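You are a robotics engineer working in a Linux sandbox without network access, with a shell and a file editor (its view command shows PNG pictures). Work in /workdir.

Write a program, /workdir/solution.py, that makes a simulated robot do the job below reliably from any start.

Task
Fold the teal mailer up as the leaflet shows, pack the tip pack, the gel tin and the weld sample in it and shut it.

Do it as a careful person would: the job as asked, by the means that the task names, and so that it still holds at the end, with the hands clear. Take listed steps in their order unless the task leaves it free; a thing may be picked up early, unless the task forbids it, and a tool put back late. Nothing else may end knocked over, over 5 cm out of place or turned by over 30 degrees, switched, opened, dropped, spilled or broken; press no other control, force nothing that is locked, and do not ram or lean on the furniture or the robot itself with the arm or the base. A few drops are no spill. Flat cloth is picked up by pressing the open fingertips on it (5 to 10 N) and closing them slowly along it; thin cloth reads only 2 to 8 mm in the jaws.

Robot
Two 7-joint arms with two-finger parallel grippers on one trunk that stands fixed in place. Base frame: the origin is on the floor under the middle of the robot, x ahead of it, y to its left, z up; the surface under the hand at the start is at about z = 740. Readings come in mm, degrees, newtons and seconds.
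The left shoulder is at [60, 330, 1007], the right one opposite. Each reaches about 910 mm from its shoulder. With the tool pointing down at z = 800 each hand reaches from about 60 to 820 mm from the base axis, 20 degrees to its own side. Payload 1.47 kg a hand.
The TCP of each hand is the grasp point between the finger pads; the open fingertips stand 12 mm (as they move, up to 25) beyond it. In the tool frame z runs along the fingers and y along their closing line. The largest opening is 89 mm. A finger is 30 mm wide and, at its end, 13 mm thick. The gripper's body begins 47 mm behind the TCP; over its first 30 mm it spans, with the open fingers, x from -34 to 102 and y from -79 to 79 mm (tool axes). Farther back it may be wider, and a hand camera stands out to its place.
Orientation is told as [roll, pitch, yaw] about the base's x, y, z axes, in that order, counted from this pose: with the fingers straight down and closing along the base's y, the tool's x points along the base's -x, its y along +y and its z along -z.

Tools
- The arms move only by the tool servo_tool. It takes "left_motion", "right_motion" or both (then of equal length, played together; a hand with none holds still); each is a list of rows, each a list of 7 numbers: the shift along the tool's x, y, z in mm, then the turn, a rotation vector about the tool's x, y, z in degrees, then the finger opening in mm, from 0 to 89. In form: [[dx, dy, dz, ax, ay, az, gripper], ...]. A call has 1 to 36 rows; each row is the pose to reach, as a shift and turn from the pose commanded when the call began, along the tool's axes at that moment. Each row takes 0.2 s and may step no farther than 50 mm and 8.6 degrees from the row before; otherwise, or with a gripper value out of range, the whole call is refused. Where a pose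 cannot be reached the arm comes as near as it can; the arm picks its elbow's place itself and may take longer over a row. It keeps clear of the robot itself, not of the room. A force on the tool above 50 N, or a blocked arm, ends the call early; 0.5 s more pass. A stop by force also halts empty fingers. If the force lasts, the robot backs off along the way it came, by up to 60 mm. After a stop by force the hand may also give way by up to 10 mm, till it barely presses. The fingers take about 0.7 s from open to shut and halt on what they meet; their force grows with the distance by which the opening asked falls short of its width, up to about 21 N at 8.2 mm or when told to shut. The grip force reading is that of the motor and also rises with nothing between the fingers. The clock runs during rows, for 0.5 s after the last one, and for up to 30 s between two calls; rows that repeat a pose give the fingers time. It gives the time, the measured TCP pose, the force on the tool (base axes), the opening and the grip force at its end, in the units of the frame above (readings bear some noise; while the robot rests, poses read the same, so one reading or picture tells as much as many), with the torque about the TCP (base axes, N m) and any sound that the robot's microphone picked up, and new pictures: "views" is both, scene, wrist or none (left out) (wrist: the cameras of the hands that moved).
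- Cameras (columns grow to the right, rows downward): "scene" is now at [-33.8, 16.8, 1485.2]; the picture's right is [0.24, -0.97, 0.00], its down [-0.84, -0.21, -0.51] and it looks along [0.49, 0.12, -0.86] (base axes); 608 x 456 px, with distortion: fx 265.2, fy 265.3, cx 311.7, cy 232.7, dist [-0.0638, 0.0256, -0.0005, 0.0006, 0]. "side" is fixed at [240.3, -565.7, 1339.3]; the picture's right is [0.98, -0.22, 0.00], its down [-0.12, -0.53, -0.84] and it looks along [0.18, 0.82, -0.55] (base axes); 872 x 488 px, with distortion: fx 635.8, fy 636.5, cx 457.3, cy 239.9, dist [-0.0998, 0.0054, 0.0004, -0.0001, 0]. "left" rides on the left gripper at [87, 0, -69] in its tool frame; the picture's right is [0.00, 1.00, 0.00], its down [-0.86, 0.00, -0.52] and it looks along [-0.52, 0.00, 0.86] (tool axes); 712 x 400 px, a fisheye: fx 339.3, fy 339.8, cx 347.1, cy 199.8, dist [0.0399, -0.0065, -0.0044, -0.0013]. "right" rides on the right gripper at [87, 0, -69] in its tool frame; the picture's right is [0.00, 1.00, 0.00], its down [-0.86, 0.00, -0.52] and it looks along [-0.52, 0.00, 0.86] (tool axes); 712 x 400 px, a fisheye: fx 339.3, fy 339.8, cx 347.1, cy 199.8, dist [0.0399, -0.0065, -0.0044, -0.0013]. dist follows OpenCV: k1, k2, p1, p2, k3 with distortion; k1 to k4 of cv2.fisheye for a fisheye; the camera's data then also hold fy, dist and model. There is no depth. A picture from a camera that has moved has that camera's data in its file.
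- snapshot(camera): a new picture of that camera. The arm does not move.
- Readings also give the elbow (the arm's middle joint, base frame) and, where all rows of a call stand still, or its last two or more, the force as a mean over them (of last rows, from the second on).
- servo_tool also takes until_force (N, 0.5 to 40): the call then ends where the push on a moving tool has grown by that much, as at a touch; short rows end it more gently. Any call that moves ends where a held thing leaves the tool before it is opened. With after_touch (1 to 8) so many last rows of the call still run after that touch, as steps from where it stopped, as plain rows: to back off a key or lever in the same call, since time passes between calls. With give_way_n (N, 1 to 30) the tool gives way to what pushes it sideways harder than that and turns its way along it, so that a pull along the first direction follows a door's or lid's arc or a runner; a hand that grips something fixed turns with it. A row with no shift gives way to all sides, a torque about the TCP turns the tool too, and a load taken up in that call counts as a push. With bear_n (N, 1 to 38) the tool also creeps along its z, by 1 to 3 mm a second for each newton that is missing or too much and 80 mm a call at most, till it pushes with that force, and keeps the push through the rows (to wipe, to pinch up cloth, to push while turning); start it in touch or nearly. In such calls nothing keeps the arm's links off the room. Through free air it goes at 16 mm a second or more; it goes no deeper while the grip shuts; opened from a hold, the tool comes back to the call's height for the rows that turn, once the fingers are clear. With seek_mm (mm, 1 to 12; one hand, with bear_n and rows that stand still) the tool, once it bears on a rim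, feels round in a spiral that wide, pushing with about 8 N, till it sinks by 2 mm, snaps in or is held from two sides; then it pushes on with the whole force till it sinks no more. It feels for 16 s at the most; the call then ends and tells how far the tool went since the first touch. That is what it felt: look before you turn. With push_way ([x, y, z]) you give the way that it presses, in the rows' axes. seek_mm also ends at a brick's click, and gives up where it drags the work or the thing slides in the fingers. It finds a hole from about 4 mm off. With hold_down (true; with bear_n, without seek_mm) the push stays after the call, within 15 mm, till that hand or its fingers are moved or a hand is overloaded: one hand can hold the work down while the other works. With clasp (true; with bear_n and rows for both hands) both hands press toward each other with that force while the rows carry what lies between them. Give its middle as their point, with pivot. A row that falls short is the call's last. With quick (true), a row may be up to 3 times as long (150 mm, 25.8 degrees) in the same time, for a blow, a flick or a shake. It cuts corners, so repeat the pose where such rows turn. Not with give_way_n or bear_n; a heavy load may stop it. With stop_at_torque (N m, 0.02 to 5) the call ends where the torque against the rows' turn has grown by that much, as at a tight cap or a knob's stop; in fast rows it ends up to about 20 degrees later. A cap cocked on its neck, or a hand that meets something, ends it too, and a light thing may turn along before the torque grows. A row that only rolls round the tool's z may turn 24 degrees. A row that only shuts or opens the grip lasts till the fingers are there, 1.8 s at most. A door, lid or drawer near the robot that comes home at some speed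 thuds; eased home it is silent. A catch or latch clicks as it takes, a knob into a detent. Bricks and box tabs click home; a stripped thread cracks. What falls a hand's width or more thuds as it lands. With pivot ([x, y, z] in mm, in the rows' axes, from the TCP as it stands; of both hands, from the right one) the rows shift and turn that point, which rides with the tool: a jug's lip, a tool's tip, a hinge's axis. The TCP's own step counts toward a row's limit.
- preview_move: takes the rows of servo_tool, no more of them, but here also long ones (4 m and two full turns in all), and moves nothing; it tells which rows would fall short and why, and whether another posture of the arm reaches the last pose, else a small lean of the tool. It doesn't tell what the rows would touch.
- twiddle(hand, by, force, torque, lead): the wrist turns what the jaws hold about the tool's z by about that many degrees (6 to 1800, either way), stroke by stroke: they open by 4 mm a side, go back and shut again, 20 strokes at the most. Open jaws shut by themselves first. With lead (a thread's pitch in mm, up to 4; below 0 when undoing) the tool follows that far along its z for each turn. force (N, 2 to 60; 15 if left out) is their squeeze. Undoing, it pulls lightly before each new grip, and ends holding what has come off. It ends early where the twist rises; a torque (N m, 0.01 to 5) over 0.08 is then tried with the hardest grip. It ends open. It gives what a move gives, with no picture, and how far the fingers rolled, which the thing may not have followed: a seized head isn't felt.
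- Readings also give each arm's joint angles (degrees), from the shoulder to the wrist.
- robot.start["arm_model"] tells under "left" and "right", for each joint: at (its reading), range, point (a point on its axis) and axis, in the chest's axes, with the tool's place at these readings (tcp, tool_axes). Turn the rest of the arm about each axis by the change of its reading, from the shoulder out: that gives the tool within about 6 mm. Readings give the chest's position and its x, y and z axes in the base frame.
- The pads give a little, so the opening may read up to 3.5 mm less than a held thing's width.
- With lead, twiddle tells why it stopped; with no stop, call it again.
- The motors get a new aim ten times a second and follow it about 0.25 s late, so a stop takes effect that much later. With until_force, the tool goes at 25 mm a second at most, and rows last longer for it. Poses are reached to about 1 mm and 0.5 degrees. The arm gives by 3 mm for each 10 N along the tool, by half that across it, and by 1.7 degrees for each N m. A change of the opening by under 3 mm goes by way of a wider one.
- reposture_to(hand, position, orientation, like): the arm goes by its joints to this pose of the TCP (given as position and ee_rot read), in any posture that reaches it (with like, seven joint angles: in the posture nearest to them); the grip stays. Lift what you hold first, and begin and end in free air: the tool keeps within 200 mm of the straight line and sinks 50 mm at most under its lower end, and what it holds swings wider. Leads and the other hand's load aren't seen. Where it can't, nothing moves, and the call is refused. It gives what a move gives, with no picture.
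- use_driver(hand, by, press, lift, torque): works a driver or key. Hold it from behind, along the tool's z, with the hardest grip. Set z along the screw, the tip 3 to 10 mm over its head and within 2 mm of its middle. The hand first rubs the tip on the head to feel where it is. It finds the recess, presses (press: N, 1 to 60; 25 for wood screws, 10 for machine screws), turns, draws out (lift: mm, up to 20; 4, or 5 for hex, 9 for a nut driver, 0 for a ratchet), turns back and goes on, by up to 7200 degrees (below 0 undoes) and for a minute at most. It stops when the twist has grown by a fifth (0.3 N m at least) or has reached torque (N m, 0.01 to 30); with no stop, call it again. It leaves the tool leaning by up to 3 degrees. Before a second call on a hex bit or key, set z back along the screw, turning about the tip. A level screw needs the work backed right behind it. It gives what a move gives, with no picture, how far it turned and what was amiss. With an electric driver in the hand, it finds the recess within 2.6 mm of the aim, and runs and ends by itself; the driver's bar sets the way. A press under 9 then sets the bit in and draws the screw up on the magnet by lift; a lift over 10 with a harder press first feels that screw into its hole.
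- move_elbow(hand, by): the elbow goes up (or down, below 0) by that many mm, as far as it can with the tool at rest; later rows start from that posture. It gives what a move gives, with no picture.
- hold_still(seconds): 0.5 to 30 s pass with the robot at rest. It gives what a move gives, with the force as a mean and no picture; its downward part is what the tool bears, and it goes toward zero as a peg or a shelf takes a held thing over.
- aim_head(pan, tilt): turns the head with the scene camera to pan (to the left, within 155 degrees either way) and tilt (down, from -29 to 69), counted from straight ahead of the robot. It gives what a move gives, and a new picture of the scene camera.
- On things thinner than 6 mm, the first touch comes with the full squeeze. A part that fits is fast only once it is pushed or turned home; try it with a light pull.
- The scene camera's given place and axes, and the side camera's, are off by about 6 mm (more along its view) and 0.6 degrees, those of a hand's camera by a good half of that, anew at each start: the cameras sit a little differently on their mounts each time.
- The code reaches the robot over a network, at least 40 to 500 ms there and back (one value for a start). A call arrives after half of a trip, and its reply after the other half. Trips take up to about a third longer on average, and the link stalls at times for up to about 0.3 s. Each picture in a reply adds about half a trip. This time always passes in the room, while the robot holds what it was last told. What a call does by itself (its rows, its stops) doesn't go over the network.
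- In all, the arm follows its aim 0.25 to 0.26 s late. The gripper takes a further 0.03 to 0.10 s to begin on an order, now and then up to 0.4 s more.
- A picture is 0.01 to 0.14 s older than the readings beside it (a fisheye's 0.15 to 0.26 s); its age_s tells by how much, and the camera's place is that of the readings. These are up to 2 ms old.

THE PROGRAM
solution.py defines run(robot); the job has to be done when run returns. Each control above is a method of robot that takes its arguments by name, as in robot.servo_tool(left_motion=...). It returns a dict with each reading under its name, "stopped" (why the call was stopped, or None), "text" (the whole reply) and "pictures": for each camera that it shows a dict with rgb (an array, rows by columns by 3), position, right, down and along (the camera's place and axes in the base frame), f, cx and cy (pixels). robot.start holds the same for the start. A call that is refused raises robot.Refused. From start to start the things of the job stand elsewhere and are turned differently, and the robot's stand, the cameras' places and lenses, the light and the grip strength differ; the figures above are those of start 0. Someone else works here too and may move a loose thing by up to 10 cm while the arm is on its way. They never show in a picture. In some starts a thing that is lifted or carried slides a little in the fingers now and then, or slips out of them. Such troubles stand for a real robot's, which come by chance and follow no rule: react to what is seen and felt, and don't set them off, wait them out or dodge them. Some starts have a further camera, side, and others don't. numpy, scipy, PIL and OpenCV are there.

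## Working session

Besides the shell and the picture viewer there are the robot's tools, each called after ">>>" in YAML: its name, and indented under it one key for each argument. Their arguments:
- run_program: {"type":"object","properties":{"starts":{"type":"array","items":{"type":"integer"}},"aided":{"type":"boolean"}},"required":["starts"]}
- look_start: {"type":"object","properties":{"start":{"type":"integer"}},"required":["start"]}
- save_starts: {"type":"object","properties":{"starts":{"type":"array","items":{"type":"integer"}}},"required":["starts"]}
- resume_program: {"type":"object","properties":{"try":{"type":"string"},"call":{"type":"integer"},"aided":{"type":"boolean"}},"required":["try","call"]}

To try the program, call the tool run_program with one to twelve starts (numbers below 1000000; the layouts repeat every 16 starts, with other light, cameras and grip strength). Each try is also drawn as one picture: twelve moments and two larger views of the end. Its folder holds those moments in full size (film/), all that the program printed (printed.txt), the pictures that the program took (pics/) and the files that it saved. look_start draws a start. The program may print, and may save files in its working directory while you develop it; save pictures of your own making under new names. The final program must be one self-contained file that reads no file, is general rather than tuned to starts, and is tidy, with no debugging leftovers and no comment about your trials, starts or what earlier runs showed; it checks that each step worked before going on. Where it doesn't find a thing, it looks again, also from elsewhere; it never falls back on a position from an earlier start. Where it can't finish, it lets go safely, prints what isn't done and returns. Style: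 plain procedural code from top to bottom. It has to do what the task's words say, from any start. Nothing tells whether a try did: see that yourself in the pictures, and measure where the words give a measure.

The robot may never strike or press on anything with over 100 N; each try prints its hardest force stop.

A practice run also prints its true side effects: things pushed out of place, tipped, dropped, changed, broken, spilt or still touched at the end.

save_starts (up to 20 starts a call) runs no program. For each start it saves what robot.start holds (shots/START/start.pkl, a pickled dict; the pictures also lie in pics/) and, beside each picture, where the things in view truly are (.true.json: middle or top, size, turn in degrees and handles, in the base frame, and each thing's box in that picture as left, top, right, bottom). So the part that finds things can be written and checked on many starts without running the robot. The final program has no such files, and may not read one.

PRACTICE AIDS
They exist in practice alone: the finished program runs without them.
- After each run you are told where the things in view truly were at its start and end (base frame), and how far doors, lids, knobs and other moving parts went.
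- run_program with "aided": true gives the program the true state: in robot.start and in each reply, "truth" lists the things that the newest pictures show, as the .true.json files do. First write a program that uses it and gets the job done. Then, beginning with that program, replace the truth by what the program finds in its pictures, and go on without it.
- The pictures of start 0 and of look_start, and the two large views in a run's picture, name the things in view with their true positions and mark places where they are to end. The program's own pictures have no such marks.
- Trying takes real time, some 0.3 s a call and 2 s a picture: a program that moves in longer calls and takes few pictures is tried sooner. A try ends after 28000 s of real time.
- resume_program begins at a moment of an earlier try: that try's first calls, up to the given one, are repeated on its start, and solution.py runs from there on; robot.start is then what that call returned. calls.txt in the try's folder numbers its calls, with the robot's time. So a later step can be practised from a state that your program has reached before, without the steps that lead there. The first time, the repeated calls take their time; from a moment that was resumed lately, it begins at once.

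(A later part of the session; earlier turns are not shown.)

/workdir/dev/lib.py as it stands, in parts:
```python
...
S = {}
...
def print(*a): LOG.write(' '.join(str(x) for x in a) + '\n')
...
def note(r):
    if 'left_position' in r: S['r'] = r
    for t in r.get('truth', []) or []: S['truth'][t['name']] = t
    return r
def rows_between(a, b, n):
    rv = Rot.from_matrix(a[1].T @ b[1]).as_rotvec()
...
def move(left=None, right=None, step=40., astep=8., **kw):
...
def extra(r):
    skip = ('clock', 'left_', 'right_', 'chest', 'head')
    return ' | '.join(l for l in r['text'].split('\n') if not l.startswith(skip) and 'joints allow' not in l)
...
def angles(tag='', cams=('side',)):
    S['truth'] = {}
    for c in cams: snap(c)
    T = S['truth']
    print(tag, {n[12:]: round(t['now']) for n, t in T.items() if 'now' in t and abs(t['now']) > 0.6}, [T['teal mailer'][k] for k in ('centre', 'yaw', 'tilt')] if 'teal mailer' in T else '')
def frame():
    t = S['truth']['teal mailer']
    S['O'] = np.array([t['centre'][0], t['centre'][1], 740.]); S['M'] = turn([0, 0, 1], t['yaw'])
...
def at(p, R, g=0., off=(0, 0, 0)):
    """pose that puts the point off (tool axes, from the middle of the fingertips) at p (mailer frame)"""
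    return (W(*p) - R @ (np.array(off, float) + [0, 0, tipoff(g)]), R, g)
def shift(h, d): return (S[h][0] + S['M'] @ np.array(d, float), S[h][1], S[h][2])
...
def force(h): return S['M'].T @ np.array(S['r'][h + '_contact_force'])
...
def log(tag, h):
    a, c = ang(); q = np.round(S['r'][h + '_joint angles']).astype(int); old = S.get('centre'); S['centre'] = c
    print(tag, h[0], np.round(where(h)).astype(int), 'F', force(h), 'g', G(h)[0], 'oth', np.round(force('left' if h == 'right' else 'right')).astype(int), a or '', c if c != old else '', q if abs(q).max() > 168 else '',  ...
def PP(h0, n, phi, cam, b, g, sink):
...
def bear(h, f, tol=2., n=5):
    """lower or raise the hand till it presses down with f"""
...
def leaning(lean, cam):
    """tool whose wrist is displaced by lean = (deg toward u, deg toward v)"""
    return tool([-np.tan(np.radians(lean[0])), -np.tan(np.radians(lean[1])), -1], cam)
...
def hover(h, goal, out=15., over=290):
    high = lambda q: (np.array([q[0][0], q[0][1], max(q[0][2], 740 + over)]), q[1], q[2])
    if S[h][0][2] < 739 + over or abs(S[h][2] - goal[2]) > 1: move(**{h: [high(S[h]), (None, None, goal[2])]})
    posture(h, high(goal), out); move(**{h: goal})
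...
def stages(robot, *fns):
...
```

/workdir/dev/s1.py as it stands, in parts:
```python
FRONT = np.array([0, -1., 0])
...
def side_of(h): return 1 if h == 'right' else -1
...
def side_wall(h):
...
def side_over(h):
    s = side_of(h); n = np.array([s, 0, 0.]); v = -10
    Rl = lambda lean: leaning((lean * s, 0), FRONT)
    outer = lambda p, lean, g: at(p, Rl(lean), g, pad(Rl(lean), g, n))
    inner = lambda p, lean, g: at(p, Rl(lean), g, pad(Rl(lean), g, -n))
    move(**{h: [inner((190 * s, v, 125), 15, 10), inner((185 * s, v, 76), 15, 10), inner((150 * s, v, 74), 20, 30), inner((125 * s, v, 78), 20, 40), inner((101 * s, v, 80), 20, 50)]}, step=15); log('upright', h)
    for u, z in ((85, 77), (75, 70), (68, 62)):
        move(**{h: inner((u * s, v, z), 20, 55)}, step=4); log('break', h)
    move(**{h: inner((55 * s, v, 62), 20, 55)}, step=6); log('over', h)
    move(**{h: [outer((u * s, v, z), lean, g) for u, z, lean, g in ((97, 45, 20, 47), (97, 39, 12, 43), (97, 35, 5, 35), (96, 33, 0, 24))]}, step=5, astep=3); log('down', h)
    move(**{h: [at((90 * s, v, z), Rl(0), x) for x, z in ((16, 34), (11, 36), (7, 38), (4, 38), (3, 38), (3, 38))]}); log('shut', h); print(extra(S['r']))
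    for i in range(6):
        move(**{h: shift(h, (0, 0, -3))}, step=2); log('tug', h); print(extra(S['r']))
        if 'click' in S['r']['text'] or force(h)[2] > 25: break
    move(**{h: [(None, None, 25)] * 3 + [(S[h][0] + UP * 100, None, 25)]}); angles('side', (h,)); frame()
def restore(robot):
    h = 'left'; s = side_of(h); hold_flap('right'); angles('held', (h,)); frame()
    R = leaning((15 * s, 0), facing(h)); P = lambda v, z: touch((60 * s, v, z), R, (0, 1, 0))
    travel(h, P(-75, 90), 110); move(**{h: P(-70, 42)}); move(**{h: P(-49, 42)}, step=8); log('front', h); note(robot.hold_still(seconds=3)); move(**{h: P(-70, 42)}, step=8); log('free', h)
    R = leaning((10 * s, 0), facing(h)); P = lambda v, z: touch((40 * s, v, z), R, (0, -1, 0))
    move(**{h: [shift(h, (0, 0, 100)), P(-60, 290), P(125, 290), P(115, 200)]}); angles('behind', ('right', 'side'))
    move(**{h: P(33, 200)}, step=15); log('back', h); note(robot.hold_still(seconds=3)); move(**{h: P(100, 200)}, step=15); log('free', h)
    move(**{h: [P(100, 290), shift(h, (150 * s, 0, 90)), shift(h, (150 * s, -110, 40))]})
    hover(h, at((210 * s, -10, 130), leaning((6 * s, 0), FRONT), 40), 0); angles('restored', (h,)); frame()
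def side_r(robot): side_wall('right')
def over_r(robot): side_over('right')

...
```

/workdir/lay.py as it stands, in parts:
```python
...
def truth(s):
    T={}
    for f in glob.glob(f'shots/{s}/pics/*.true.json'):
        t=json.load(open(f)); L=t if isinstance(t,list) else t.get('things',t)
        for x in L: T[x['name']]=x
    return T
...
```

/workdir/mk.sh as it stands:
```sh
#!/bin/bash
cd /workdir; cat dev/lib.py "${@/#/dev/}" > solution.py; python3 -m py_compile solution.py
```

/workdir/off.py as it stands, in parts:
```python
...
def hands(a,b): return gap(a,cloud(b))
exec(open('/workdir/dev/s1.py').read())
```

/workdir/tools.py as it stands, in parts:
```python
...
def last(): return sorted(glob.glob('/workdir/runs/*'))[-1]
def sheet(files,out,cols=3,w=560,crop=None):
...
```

>>> resume_program:
  try: "041_start0"
  call: 205
  aided: true

```text
start 0: the program ran to its end; ended at 461 s after 21 calls; force stops 0; side effects: sample box right side is still touched; picture: runs/042_start0/film.png
truly, at the start (base frame, mm): teal mailer middle [403.0, 233.0, 741.0], turned -86.0 degrees; tip pack middle [325.0, -50.0, 748.0], turned 165.0 degrees; teal mailer inside top [407.0, 234.0, 743.0], turned -86.0 degrees; gel tin middle [529.0, 3.0, 749.0], turned -124.0 degrees; weld sample middle [588.0, -79.0, 749.0], turned 147.0 degrees; teal mailer right inner wall middle [416.0, 48.0, 741.0], turned to -0.0 degrees (shut 90.0, open 0.0); teal mailer right wall top middle [414.0, 79.0, 741.0], turned to -0.0 degrees (shut 90.0, open 0.0); teal mailer right outer wall middle [412.0, 111.0, 741.0], turned to -0.0 degrees (shut 90.0, open 0.0); teal mailer right back ear middle [490.0, 127.0, 741.0], turned to 0.0 degrees (shut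 90.0, open 0.0); teal mailer back wall middle [483.0, 239.0, 741.0], turned to -0.0 degrees (shut 90.0, open 0.0); teal mailer left back ear middle [474.0, 351.0, 741.0], turned to 0.0 degrees (shut 90.0, open 0.0); teal mailer left outer wall middle [394.0, 356.0, 741.0], turned to -0.0 degrees (shut 90.0, open 0.0); teal mailer right front ear middle [332.0, 116.0, 741.0], turned to -0.0 degrees (shut 90.0, open 0.0); teal mailer lid middle [562.0, 245.0, 741.0], turned to -0.0 degrees (shut 90.0, open 0.0); teal mailer left wall top middle [392.0, 388.0, 741.0], turned to -0.0 degrees (shut 90.0, open 0.0); teal mailer front wall middle [323.0, 228.0, 741.0], turned to 0.0 degrees (shut 90.0, open 0.0)
truly, at the end (base frame, mm): teal mailer middle [363.0, 246.0, 741.0], turned -90.0 degrees; tip pack middle [325.0, -50.0, 748.0], turned 165.0 degrees; teal mailer inside top [367.0, 246.0, 743.0], turned -90.0 degrees; gel tin middle [529.0, 3.0, 749.0], turned -124.0 degrees; weld sample middle [588.0, -79.0, 749.0], turned 147.0 degrees; teal mailer right outer wall middle [363.0, 124.0, 741.0], turned to -0.1 degrees (shut 90.0, open 0.0); teal mailer right wall top middle [363.0, 91.0, 741.0], turned to 1.0 degrees (shut 90.0, open 0.0); teal mailer right front ear middle [335.0, 154.0, 769.0], turned to 85.5 degrees (shut 90.0, open 0.0); teal mailer left lid wing middle [420.0, 349.0, 850.0], turned to 0.1 degrees (shut 90.0, open 0.0); teal mailer right inner wall middle [364.0, 60.0, 742.0], turned to 0.2 degrees (shut 90.0, open 0.0); teal mailer right back ear middle [395.0, 154.0, 771.0], turned to 82.8 degrees (shut 90.0, open 0.0); teal mailer left wall top middle [362.0, 336.0, 800.0], turned to 79.9 degrees (shut 90.0, open 0.0); teal mailer left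 inner wall middle [362.0, 332.0, 773.0], turned to 99.3 degrees (shut 90.0, open 0.0); teal mailer left outer wall middle [362.0, 340.0, 771.0], turned to 89.6 degrees (shut 90.0, open 0.0); teal mailer left back ear middle [393.0, 336.0, 771.0], turned to 89.4 degrees (shut 90.0, open 0.0); teal mailer lid middle [421.0, 246.0, 849.0], turned to 2.4 degrees (shut 90.0, open 0.0)
truly, parts that move: teal mailer right inner wall turns from 90 (shut) to 0 (open) degrees: -0 at the start, -0 to 0.3 on the way, 0.2 at the end; teal mailer right wall top turns from 90 (shut) to 0 (open) degrees: -0 at the start, -0.3 to 1.1 on the way, 1 at the end; teal mailer right outer wall turns from 90 (shut) to 0 (open) degrees: -0 at the start, -0.1 to 4.7 on the way, -0.1 at the end; teal mailer right back ear turns from 90 (shut) to 0 (open) degrees: 0 at the start, 0 to 82.9 on the way, 82.8 at the end; teal mailer back wall turns from 90 (shut) to 0 (open) degrees: -0 at the start, -0 to 92.7 on the way, 85.7 at the end; teal mailer left back ear turns from 90 (shut) to 0 (open) degrees: 0 at the start, 0 to 90.1 on the way, 89.4 at the end; teal mailer left outer wall turns from 90 (shut) to 0 (open) degrees: -0 at the start, -0 to 90.4 on the way, 89.6 at the end; teal mailer right front ear turns from 90 (shut) to 0 (open) degrees: -0 at the start, -0 to 85.6 on the way, 85.5 at the end
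```

```bash
cd /workdir && ./lg 1 | grep -v "^in\|^table\|^$"; python3 -c "
import tools,glob,cv2
d=tools.last(); f=sorted(glob.glob(d+'/pics/*left.png'))[-1]; cv2.imwrite('v.png',cv2.resize(cv2.imread(f),None,fx=1.6,fy=1.6,interpolation=cv2.INTER_CUBIC))"
```

```text
== /workdir/runs/042_start0
top l [-89 -5 61] F [-0.3 -2.3 7.1] g 0.0 oth [ 1 -2 17] {L top:80, L inner:99} [361, 246, 741], -89, 0] 
heard:click
top l [-89 -4 61] F [ 0.2 -2.5 14.6] g 0.0 oth [ 1 -1 18] 
off l [-91 -6 85] F [-0.6 -0.3 0.1] g 0.0 oth [ 1 -1 18] 
fr l [-60 -68 43] F [-0.7 -2.8 -0.3] g 0.0 oth [ 1 -1 20] {fr:91} [362, 246, 742], -90, 0] [-11 -26 2 172 31 42 128] 
free l [-59 -86 91] F [-0.4 0. -0.3] g 0.0 oth [ 0 -2 18] [-14 -43 1 173 24 57 134] 
top l [-90 -6 61] F [ 0.7 -1.2 6.2] g 0.0 oth [ 0 -1 17] [362, 246, 741], -90, 0] 
top l [-90 -5 61] F [ 1.1 -4.5 15.8] g 0.0 oth [ 0 0 18] [363, 246, 741], -90, 0] 
off l [-90 -6 87] F [0. 0.8 0.2] g 0.0 oth [ 0 -1 18] 
end {R top:1, R fr ear:86, R bk ear:83, L top:80, L inner:99, L outer:90, L bk ear:89, lid:2} [363, 246, 741], -90, 0]
== checkpoint probe 460.9
```

View /workdir/v.png

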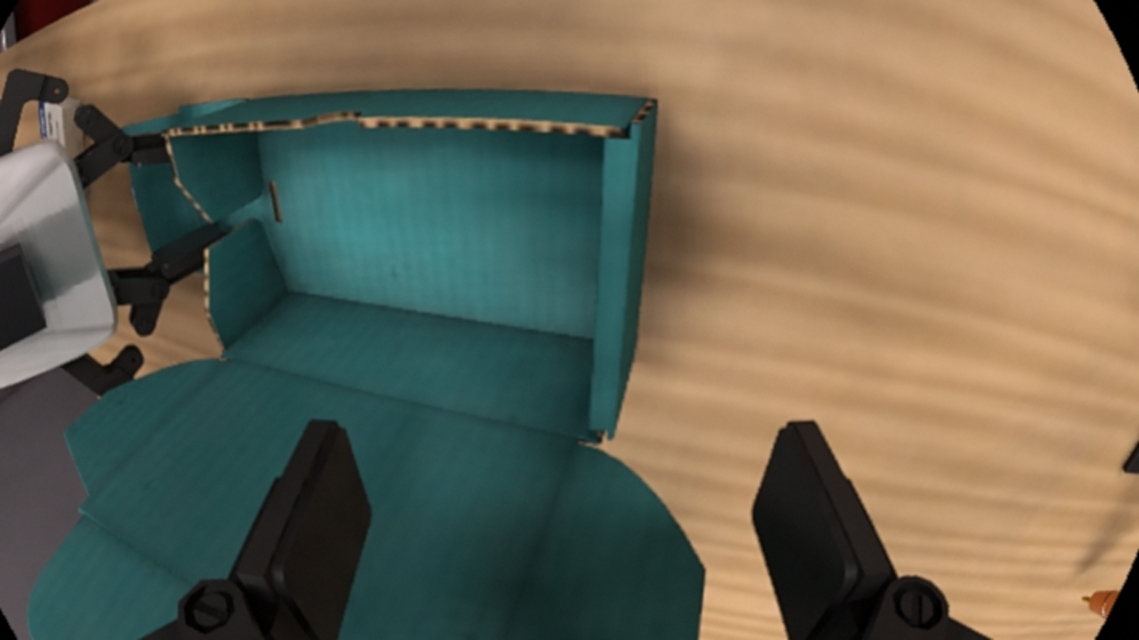

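```bash
cd /workdir && python3 - <<'E'
s=open('dev/s1.py').read()
a=s.index("    move(**{h: [outer((u * s, v, z), lean, g) for u, z, lean, g in ((97, 45"); b=s.index("def restore(robot)")
s=s[:a]+'''    move(**{h: [outer((u * s, v, z), lean, g) for u, z, lean, g in ((97, 45, 20, 47), (97, 39, 12, 43), (98, 35, 3, 38), (100, 30, -7, 31))]}, step=5, astep=3); log('down', h)
    move(**{h: [outer((99 * s, v, 29), -8, x) for x in (25, 19, 13, 7, 7)]}); log('pinch', h); print(extra(S['r']))
    move(**{h: [at((90 * s, v, 30), Rl(0), 4)] * 2}, astep=3); log('shut', h); print(extra(S['r']))
    for i in range(3):
        move(**{h: shift(h, (0, 0, -4))}, step=2); log('tug', h); print(extra(S['r']))
        if 'click' in S['r']['text'] or force(h)[2] > 25: break
    move(**{h: [(None, None, 25)] * 3 + [at((90 * s, v, 75), Rl(0), 25), at((90 * s, v, 75), Rl(6), 0)] + [(None, None, 0)] * 2}); log('off', h)
    move(**{h: at((90 * s, v, 63), Rl(6), 0)}, step=5); bear(h, 10); log('top', h); print(extra(S['r']))
    move(**{h: at((90 * s, v, 110), Rl(6), 30)}); angles('side', (h,)); frame()
def hold_side(h):
    s = side_of(h); R = leaning((0, 0), FRONT); P = lambda z, g: at((89.7 * s, -30, z), R, g)
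    move(**{h: [P(80, 30), P(32, 30)]}, step=15); move(**{h: [P(32, 15), P(32, 0), P(32, 0), P(32, 0)]}); bear(h, 5); log('hold', h)
'''+s[b:]
s=s.replace("def side_r(robot): side_wall('right')",'''def side_r(robot):
    hold_side('left'); hover('right', at((210, -10, 130), leaning((6, 0), FRONT), 40), 25); angles('held', ('right',)); frame(); side_wall('right')''')
open('dev/s1.py','w').write(s)
s=open('dev/lib.py').read()
s=s.replace("S['r'].get('sound', '') or '')","''.join(S.pop('heard', [])))")
s=s.replace("    if 'left_position' in r: S['r'] = r\n","    if 'left_position' in r: S['r'] = r\n    S.setdefault('heard', []).extend(l for l in r.get('text', '').split('\\n') if 'heard' in l)\n")
open('dev/lib.py','w').write(s)
E
sed -i "s/; print(extra(S\['r'\]))//" dev/s1.py
cat > dev/m.py <<'E'
def main(robot): stages(robot, first, second, carry, front, back, ears_r, ears_l, restore, side_l, over_l, side_r, over_r)
E
./mk.sh s1.py m.py && ./rs 41 side_l
```

```text
try 041_start0 call (0.0, 189)
```

>>> resume_program:
  try: "041_start0"
  call: 189
  aided: true

```text
start 0: the program ran to its end; ended at 540 s after 69 calls; force stops 0; side effects: sample box left side is still touched; sample box left inner is still touched; picture: runs/043_start0/film.png
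truly, at the start (base frame, mm): teal mailer middle [403.0, 233.0, 741.0], turned -86.0 degrees; tip pack middle [325.0, -50.0, 748.0], turned 165.0 degrees; teal mailer inside top [407.0, 234.0, 743.0], turned -86.0 degrees; gel tin middle [529.0, 3.0, 749.0], turned -124.0 degrees; weld sample middle [588.0, -79.0, 749.0], turned 147.0 degrees; teal mailer right inner wall middle [416.0, 48.0, 741.0], turned to -0.0 degrees (shut 90.0, open 0.0); teal mailer right wall top middle [414.0, 79.0, 741.0], turned to -0.0 degrees (shut 90.0, open 0.0); teal mailer right outer wall middle [412.0, 111.0, 741.0], turned to -0.0 degrees (shut 90.0, open 0.0); teal mailer right back ear middle [490.0, 127.0, 741.0], turned to 0.0 degrees (shut 90.0, open 0.0); teal mailer back wall middle [483.0, 239.0, 741.0], turned to -0.0 degrees (shut 90.0, open 0.0); teal mailer left back ear middle [474.0, 351.0, 741.0], turned to 0.0 degrees (shut 90.0, open 0.0); teal mailer left outer wall middle [394.0, 356.0, 741.0], turned to -0.0 degrees (shut 90.0, open 0.0); teal mailer right front ear middle [332.0, 116.0, 741.0], turned to -0.0 degrees (shut 90.0, open 0.0); teal mailer lid middle [562.0, 245.0, 741.0], turned to -0.0 degrees (shut 90.0, open 0.0); teal mailer left wall top middle [392.0, 388.0, 741.0], turned to -0.0 degrees (shut 90.0, open 0.0); teal mailer front wall middle [323.0, 228.0, 741.0], turned to 0.0 degrees (shut 90.0, open 0.0)
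truly, at the end (base frame, mm): teal mailer middle [363.0, 245.0, 741.0], turned -89.0 degrees; tip pack middle [325.0, -50.0, 748.0], turned 165.0 degrees; teal mailer inside top [367.0, 245.0, 743.0], turned -89.0 degrees; gel tin middle [529.0, 3.0, 749.0], turned -124.0 degrees; weld sample middle [588.0, -79.0, 749.0], turned 147.0 degrees; teal mailer left front ear middle [328.0, 335.0, 772.0], turned to 89.4 degrees (shut 90.0, open 0.0); teal mailer left wall top middle [361.0, 335.0, 800.0], turned to 78.9 degrees (shut 90.0, open 0.0); teal mailer left inner wall middle [361.0, 332.0, 773.0], turned to 101.5 degrees (shut 90.0, open 0.0); teal mailer left outer wall middle [361.0, 339.0, 771.0], turned to 89.7 degrees (shut 90.0, open 0.0); teal mailer left back ear middle [392.0, 336.0, 771.0], turned to 89.4 degrees (shut 90.0, open 0.0); teal mailer right lid wing middle [423.0, 143.0, 849.0], turned to 0.2 degrees (shut 90.0, open 0.0); teal mailer right wall top middle [364.0, 155.0, 800.0], turned to 82.6 degrees (shut 90.0, open 0.0); teal mailer front wall middle [308.0, 244.0, 770.0], turned to 83.1 degrees (shut 90.0, open 0.0); teal mailer right inner wall middle [364.0, 159.0, 772.0], turned to 96.7 degrees (shut 90.0, open 0.0); teal mailer right outer wall middle [364.0, 152.0, 771.0], turned to 89.5 degrees (shut 90.0, open 0.0); teal mailer left lid wing middle [419.0, 350.0, 849.0], turned to 0.1 degrees (shut 90.0, open 0.0)
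truly, parts that move: teal mailer right inner wall turns from 90 (shut) to 0 (open) degrees: -0 at the start, -8.2 to 114.9 on the way, 96.7 at the end; teal mailer right wall top turns from 90 (shut) to 0 (open) degrees: -0 at the start, -0.3 to 88.5 on the way, 82.6 at the end; teal mailer right outer wall turns from 90 (shut) to 0 (open) degrees: -0 at the start, -0.1 to 90.5 on the way, 89.5 at the end; teal mailer right back ear turns from 90 (shut) to 0 (open) degrees: 0 at the start, 0 to 90.5 on the way, 90.3 at the end; teal mailer back wall turns from 90 (shut) to 0 (open) degrees: -0 at the start, -0 to 92.7 on the way, 85.2 at the end; teal mailer left back ear turns from 90 (shut) to 0 (open) degrees: 0 at the start, 0 to 90.1 on the way, 89.4 at the end; teal mailer left outer wall turns from 90 (shut) to 0 (open) degrees: -0 at the start, -0 to 90.5 on the way, 89.7 at the end; teal mailer right front ear turns from 90 (shut) to 0 (open) degrees: -0 at the start, -0 to 90.5 on the way, 90.4 at the end
```

```bash
cd /workdir && ./lg 1 | grep -v "^in\|^table\|^$"
```

```text
== /workdir/runs/043_start0
upR l [-124 -10 72] F [-0.9 0.9 -0.6] g 49.0 oth [ 2 -1 19] {L top:14, L outer:88, L fr ear:89, L bk ear:89} [361, 246, 742], -89, 0] 
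break l [-110 -12 69] F [-1.7 0.4 0.8] g 54.9 oth [ 2 -2 19] {L top:24, L inner:13, L outer:90, L fr ear:90} 
break l [-100 -11 62] F [-2.5 -0.4 2.9] g 55.8 oth [ 1 -2 18] {L top:42, L inner:19} [361, 246, 741], -89, 0] 
break l [-94 -10 55] F [-2. -0.4 3.9] g 56.0 oth [ 1 -2 19] {L top:62} 
over l [-81 -11 54] F [-1.1 -0.7 1.9] g 56.0 oth [ 1 -1 18] {L top:69, L inner:16} 
down l [-83 -11 29] F [0.9 1.3 1.6] g 31.5 oth [ 1 -2 18] {L top:88, L inner:63, L outer:88} [361, 246, 742], -89, 0] [-40 -18 49 164 15 30 175] 
pinch l [-92 -10 30] F [ 8.2 -0.7 4.8] g 12.6 oth [ 1 -1 18] {L top:71, L inner:109, L outer:90} [-46 -21 55 164 20 31 170] 
shut l [-90 -10 31] F [-2.8 0.2 0.4] g 9.6 oth [ 1 -2 19] {L top:66, L inner:114} 
tug l [-90 -10 30] F [-3.3 -0.9 7.5] g 9.6 oth [-1 -2 18] [361, 246, 741], -89, 0] 
tug l [-90 -10 28] F [-2.5 -2.6 14.8] g 9.6 oth [ 1 -1 18] {L top:74, L inner:107} 
tug l [-90 -9 24] F [-1.5 -1.2 14.4] g 9.6 oth [ 0 -1 18] {L top:75, L inner:105} 
off l [-89 -11 76] F [-0.2 0.2 -0.5] g 0.0 oth [ 1 -1 19] {L inner:104} [361, 246, 742], -89, 0] 
top l [-89 -10 61] F [-0.3 -2.1 8.5] g 0.0 oth [ 0 -2 18] {L top:81, L inner:98} [361, 246, 741], -89, 0] heard:click
side {R top:1, R fr ear:86, R bk ear:83, L top:81, L inner:98, L outer:90, L fr ear:89} [361, 246, 742], -89, 0]
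== checkpoint over_l 440.2
hold l [-90 -31 34] F [-2.2 -1.7 3.7] g 9.6 oth [ 0 -1 18] {L inner:100} 
 !! R err 228.6 1.0 stopped in row 3 (R hand):the held thing L the tool;
posture R 0.0 [ -48 24 109 113 -21 71 -114]
held {L fr ear:89, L top:81, L inner:100, L outer:90, L bk ear:89, fr:83, bk:85, lid:2} [363, 245, 742], -89, 0]
lifted r [187 -10 36] F [ 5.8 -0.4 1.5] g 41.7 oth [-5 -1 1] {R inner:12, R top:12, R outer:3} [362, 247, 741], -89, 0] 
lifted r [159 -9 63] F [3.7 0.1 3.4] g 40.8 oth [-4 -1 0] {R inner:34, R top:32, R outer:0} [362, 247, 742], -89, 0] 
released r [204 -10 16] F [-0.8 0.2 -0.3] g 40.0 oth [ 1 -1 0] {R inner:14, R top:12} [363, 245, 741], -89, 0] 
scooped r [147 -9 46] F [ 1.6 -0.2 0.5] g 40.2 oth [-1 1 1] {R inner:30, R top:28, R outer:11} [363, 246, 742], -89, 0] 
grasped r [164 -10 41] F [-1. -0.3 -0.1] g 3.2 oth [ 1 -1 0] [363, 245, 742], -89, 1] 
half r [140 -10 79] F [ 0.8 -0.4 -1.3] g 2.7 oth [-1 0 1] {R inner:14, R top:16, R outer:46} [363, 245, 744], -89, 1] 
up r [ 93 -10 93] F [ 1.3 -1.1 -1. ] g 3.9 oth [-2 1 0] {R inner:-7, R top:6, R outer:88, R fr ear:89, R bk ear:89} [363, 246, 743], -89, 1] 
opened r [135 -10 82] F [-0.2 0.5 -0.1] g 16.0 oth [-1 1 -1] {R inner:4, L top:80, L inner:101, R top:15, R outer:53, R fr ear:87} [362, 245, 742], -89, 0] 
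off r [192 -9 131] F [0.2 0.3 1. ] g 16.0 oth [0 0 0] 
== checkpoint side_r 507.6
upR r [125 -11 71] F [-0.2 0.4 -0.1] g 49.7 oth [ 0 -1 0] {R top:16, R outer:86, R fr ear:89} [363, 246, 741], -89, 0] 
break r [112 -9 68] F [ 2. -0.7 0.6] g 54.4 oth [-2 1 0] {R top:27, R inner:11, R outer:90, R fr ear:90} [363, 246, 742], -89, 0] 
break r [100 -10 62] F [ 1.7 -0.1 2.4] g 55.3 oth [-2 -2 2] {R top:42, R inner:18} [363, 246, 741], -89, 0] 
break r [94 -9 55] F [ 2.3 -0.3 3.5] g 55.7 oth [-2 0 2] {R top:63} 
over r [81 -8 53] F [ 2. -0. 1.2] g 55.7 oth [-2 0 2] {R top:70, R inner:15} 
down r [85 -9 30] F [-1.8 0. 1.9] g 30.8 oth [2 0 1] {R top:88, R inner:64} [363, 245, 742], -89, 0] 
pinch r [ 93 -10 30] F [-4.9 1. 0.3] g 12.5 oth [5 1 1] {R top:70, R inner:110} [362, 243, 742], -89, 0] 
shut r [ 91 -10 30] F [-3.1 0.7 0.2] g 9.1 oth [ 3 -1 0] {R top:65, R inner:115} [362, 244, 742], -89, 0] 
tug r [ 90 -10 29] F [ 0.8 -0.3 5.6] g 9.1 oth [0 0 0] [362, 245, 741], -89, 0] 
tug r [ 90 -10 28] F [ 3.4 -2.4 11.4] g 9.1 oth [-1 1 -1] {R top:69, R inner:111} 
tug r [90 -9 26] F [ 3.1 -1.1 13.4] g 9.6 oth [ 0 0 -1] {R top:74, R inner:106} [362, 245, 742], -89, 0] 
off r [89 -9 76] F [ 0.5 0.6 -0.7] g 0.0 oth [0 0 0] {R inner:105} 
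top r [88 -9 61] F [ 0.2 -1.5 9.5] g 0.0 oth [-2 -1 -1] {R top:83, R inner:97} [363, 246, 742], -89, 0] heard:click
side {L fr ear:89, L top:79, L inner:102, L outer:90, L bk ear:89, R top:83, fr:83, R inner:97, R outer:90} [363, 245, 742], -89, 0]
== checkpoint over_r 539.5
```

```bash
cd /workdir && ls runs/028*/pics runs/028*/ | head -30; python3 -c "
import tools,glob,cv2,numpy as np
d=sorted(glob.glob('/workdir/runs/028*'))[0]
f=sorted(glob.glob(d+'/pics/*.png'))[:6]
tools.sheet(f,'v.png',3,600)"; python3 - <<'E'
import lay,json
t=lay.truth(0)
for n in ('tip pack','gel tin','weld sample','teal mailer inside'): print({k:v for k,v in t[n].items() if k!='box'})
E
```

```text
runs/028_start0/:
calls.txt
film
film.png
grip.pkl
log.txt
pics
printed.txt
solution.py

runs/028_start0/pics:
000_left.json
000_left.png
000_right.json
000_right.png
000_scene.json
000_scene.png
000_side.json
000_side.png
005_side.json
005_side.png
009_side.json
009_side.png
013_side.json
013_side.png
017_side.json
017_side.png
{'name': 'tip pack', 'centre': [325.0, -50.0, 748.0], 'size': [70.0, 40.0, 17.0], 'yaw': 165.0, 'tilt': 0, 'foot_top_z': [740.0, 757.0]}
{'name': 'gel tin', 'centre': [529.0, 3.0, 749.0], 'size': [47.0, 47.0, 18.0], 'yaw': -124.0, 'tilt': 0, 'foot_top_z': [740.0, 758.0]}
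{'name': 'weld sample', 'centre': [588.0, -79.0, 749.0], 'size': [60.0, 36.0, 19.0], 'yaw': 147.0, 'tilt': 0, 'foot_top_z': [740.0, 759.0]}
{'name': 'teal mailer inside', 'top': [407.0, 234.0, 743.0], 'size': [142.0, 76.0], 'yaw': -86.0}
```

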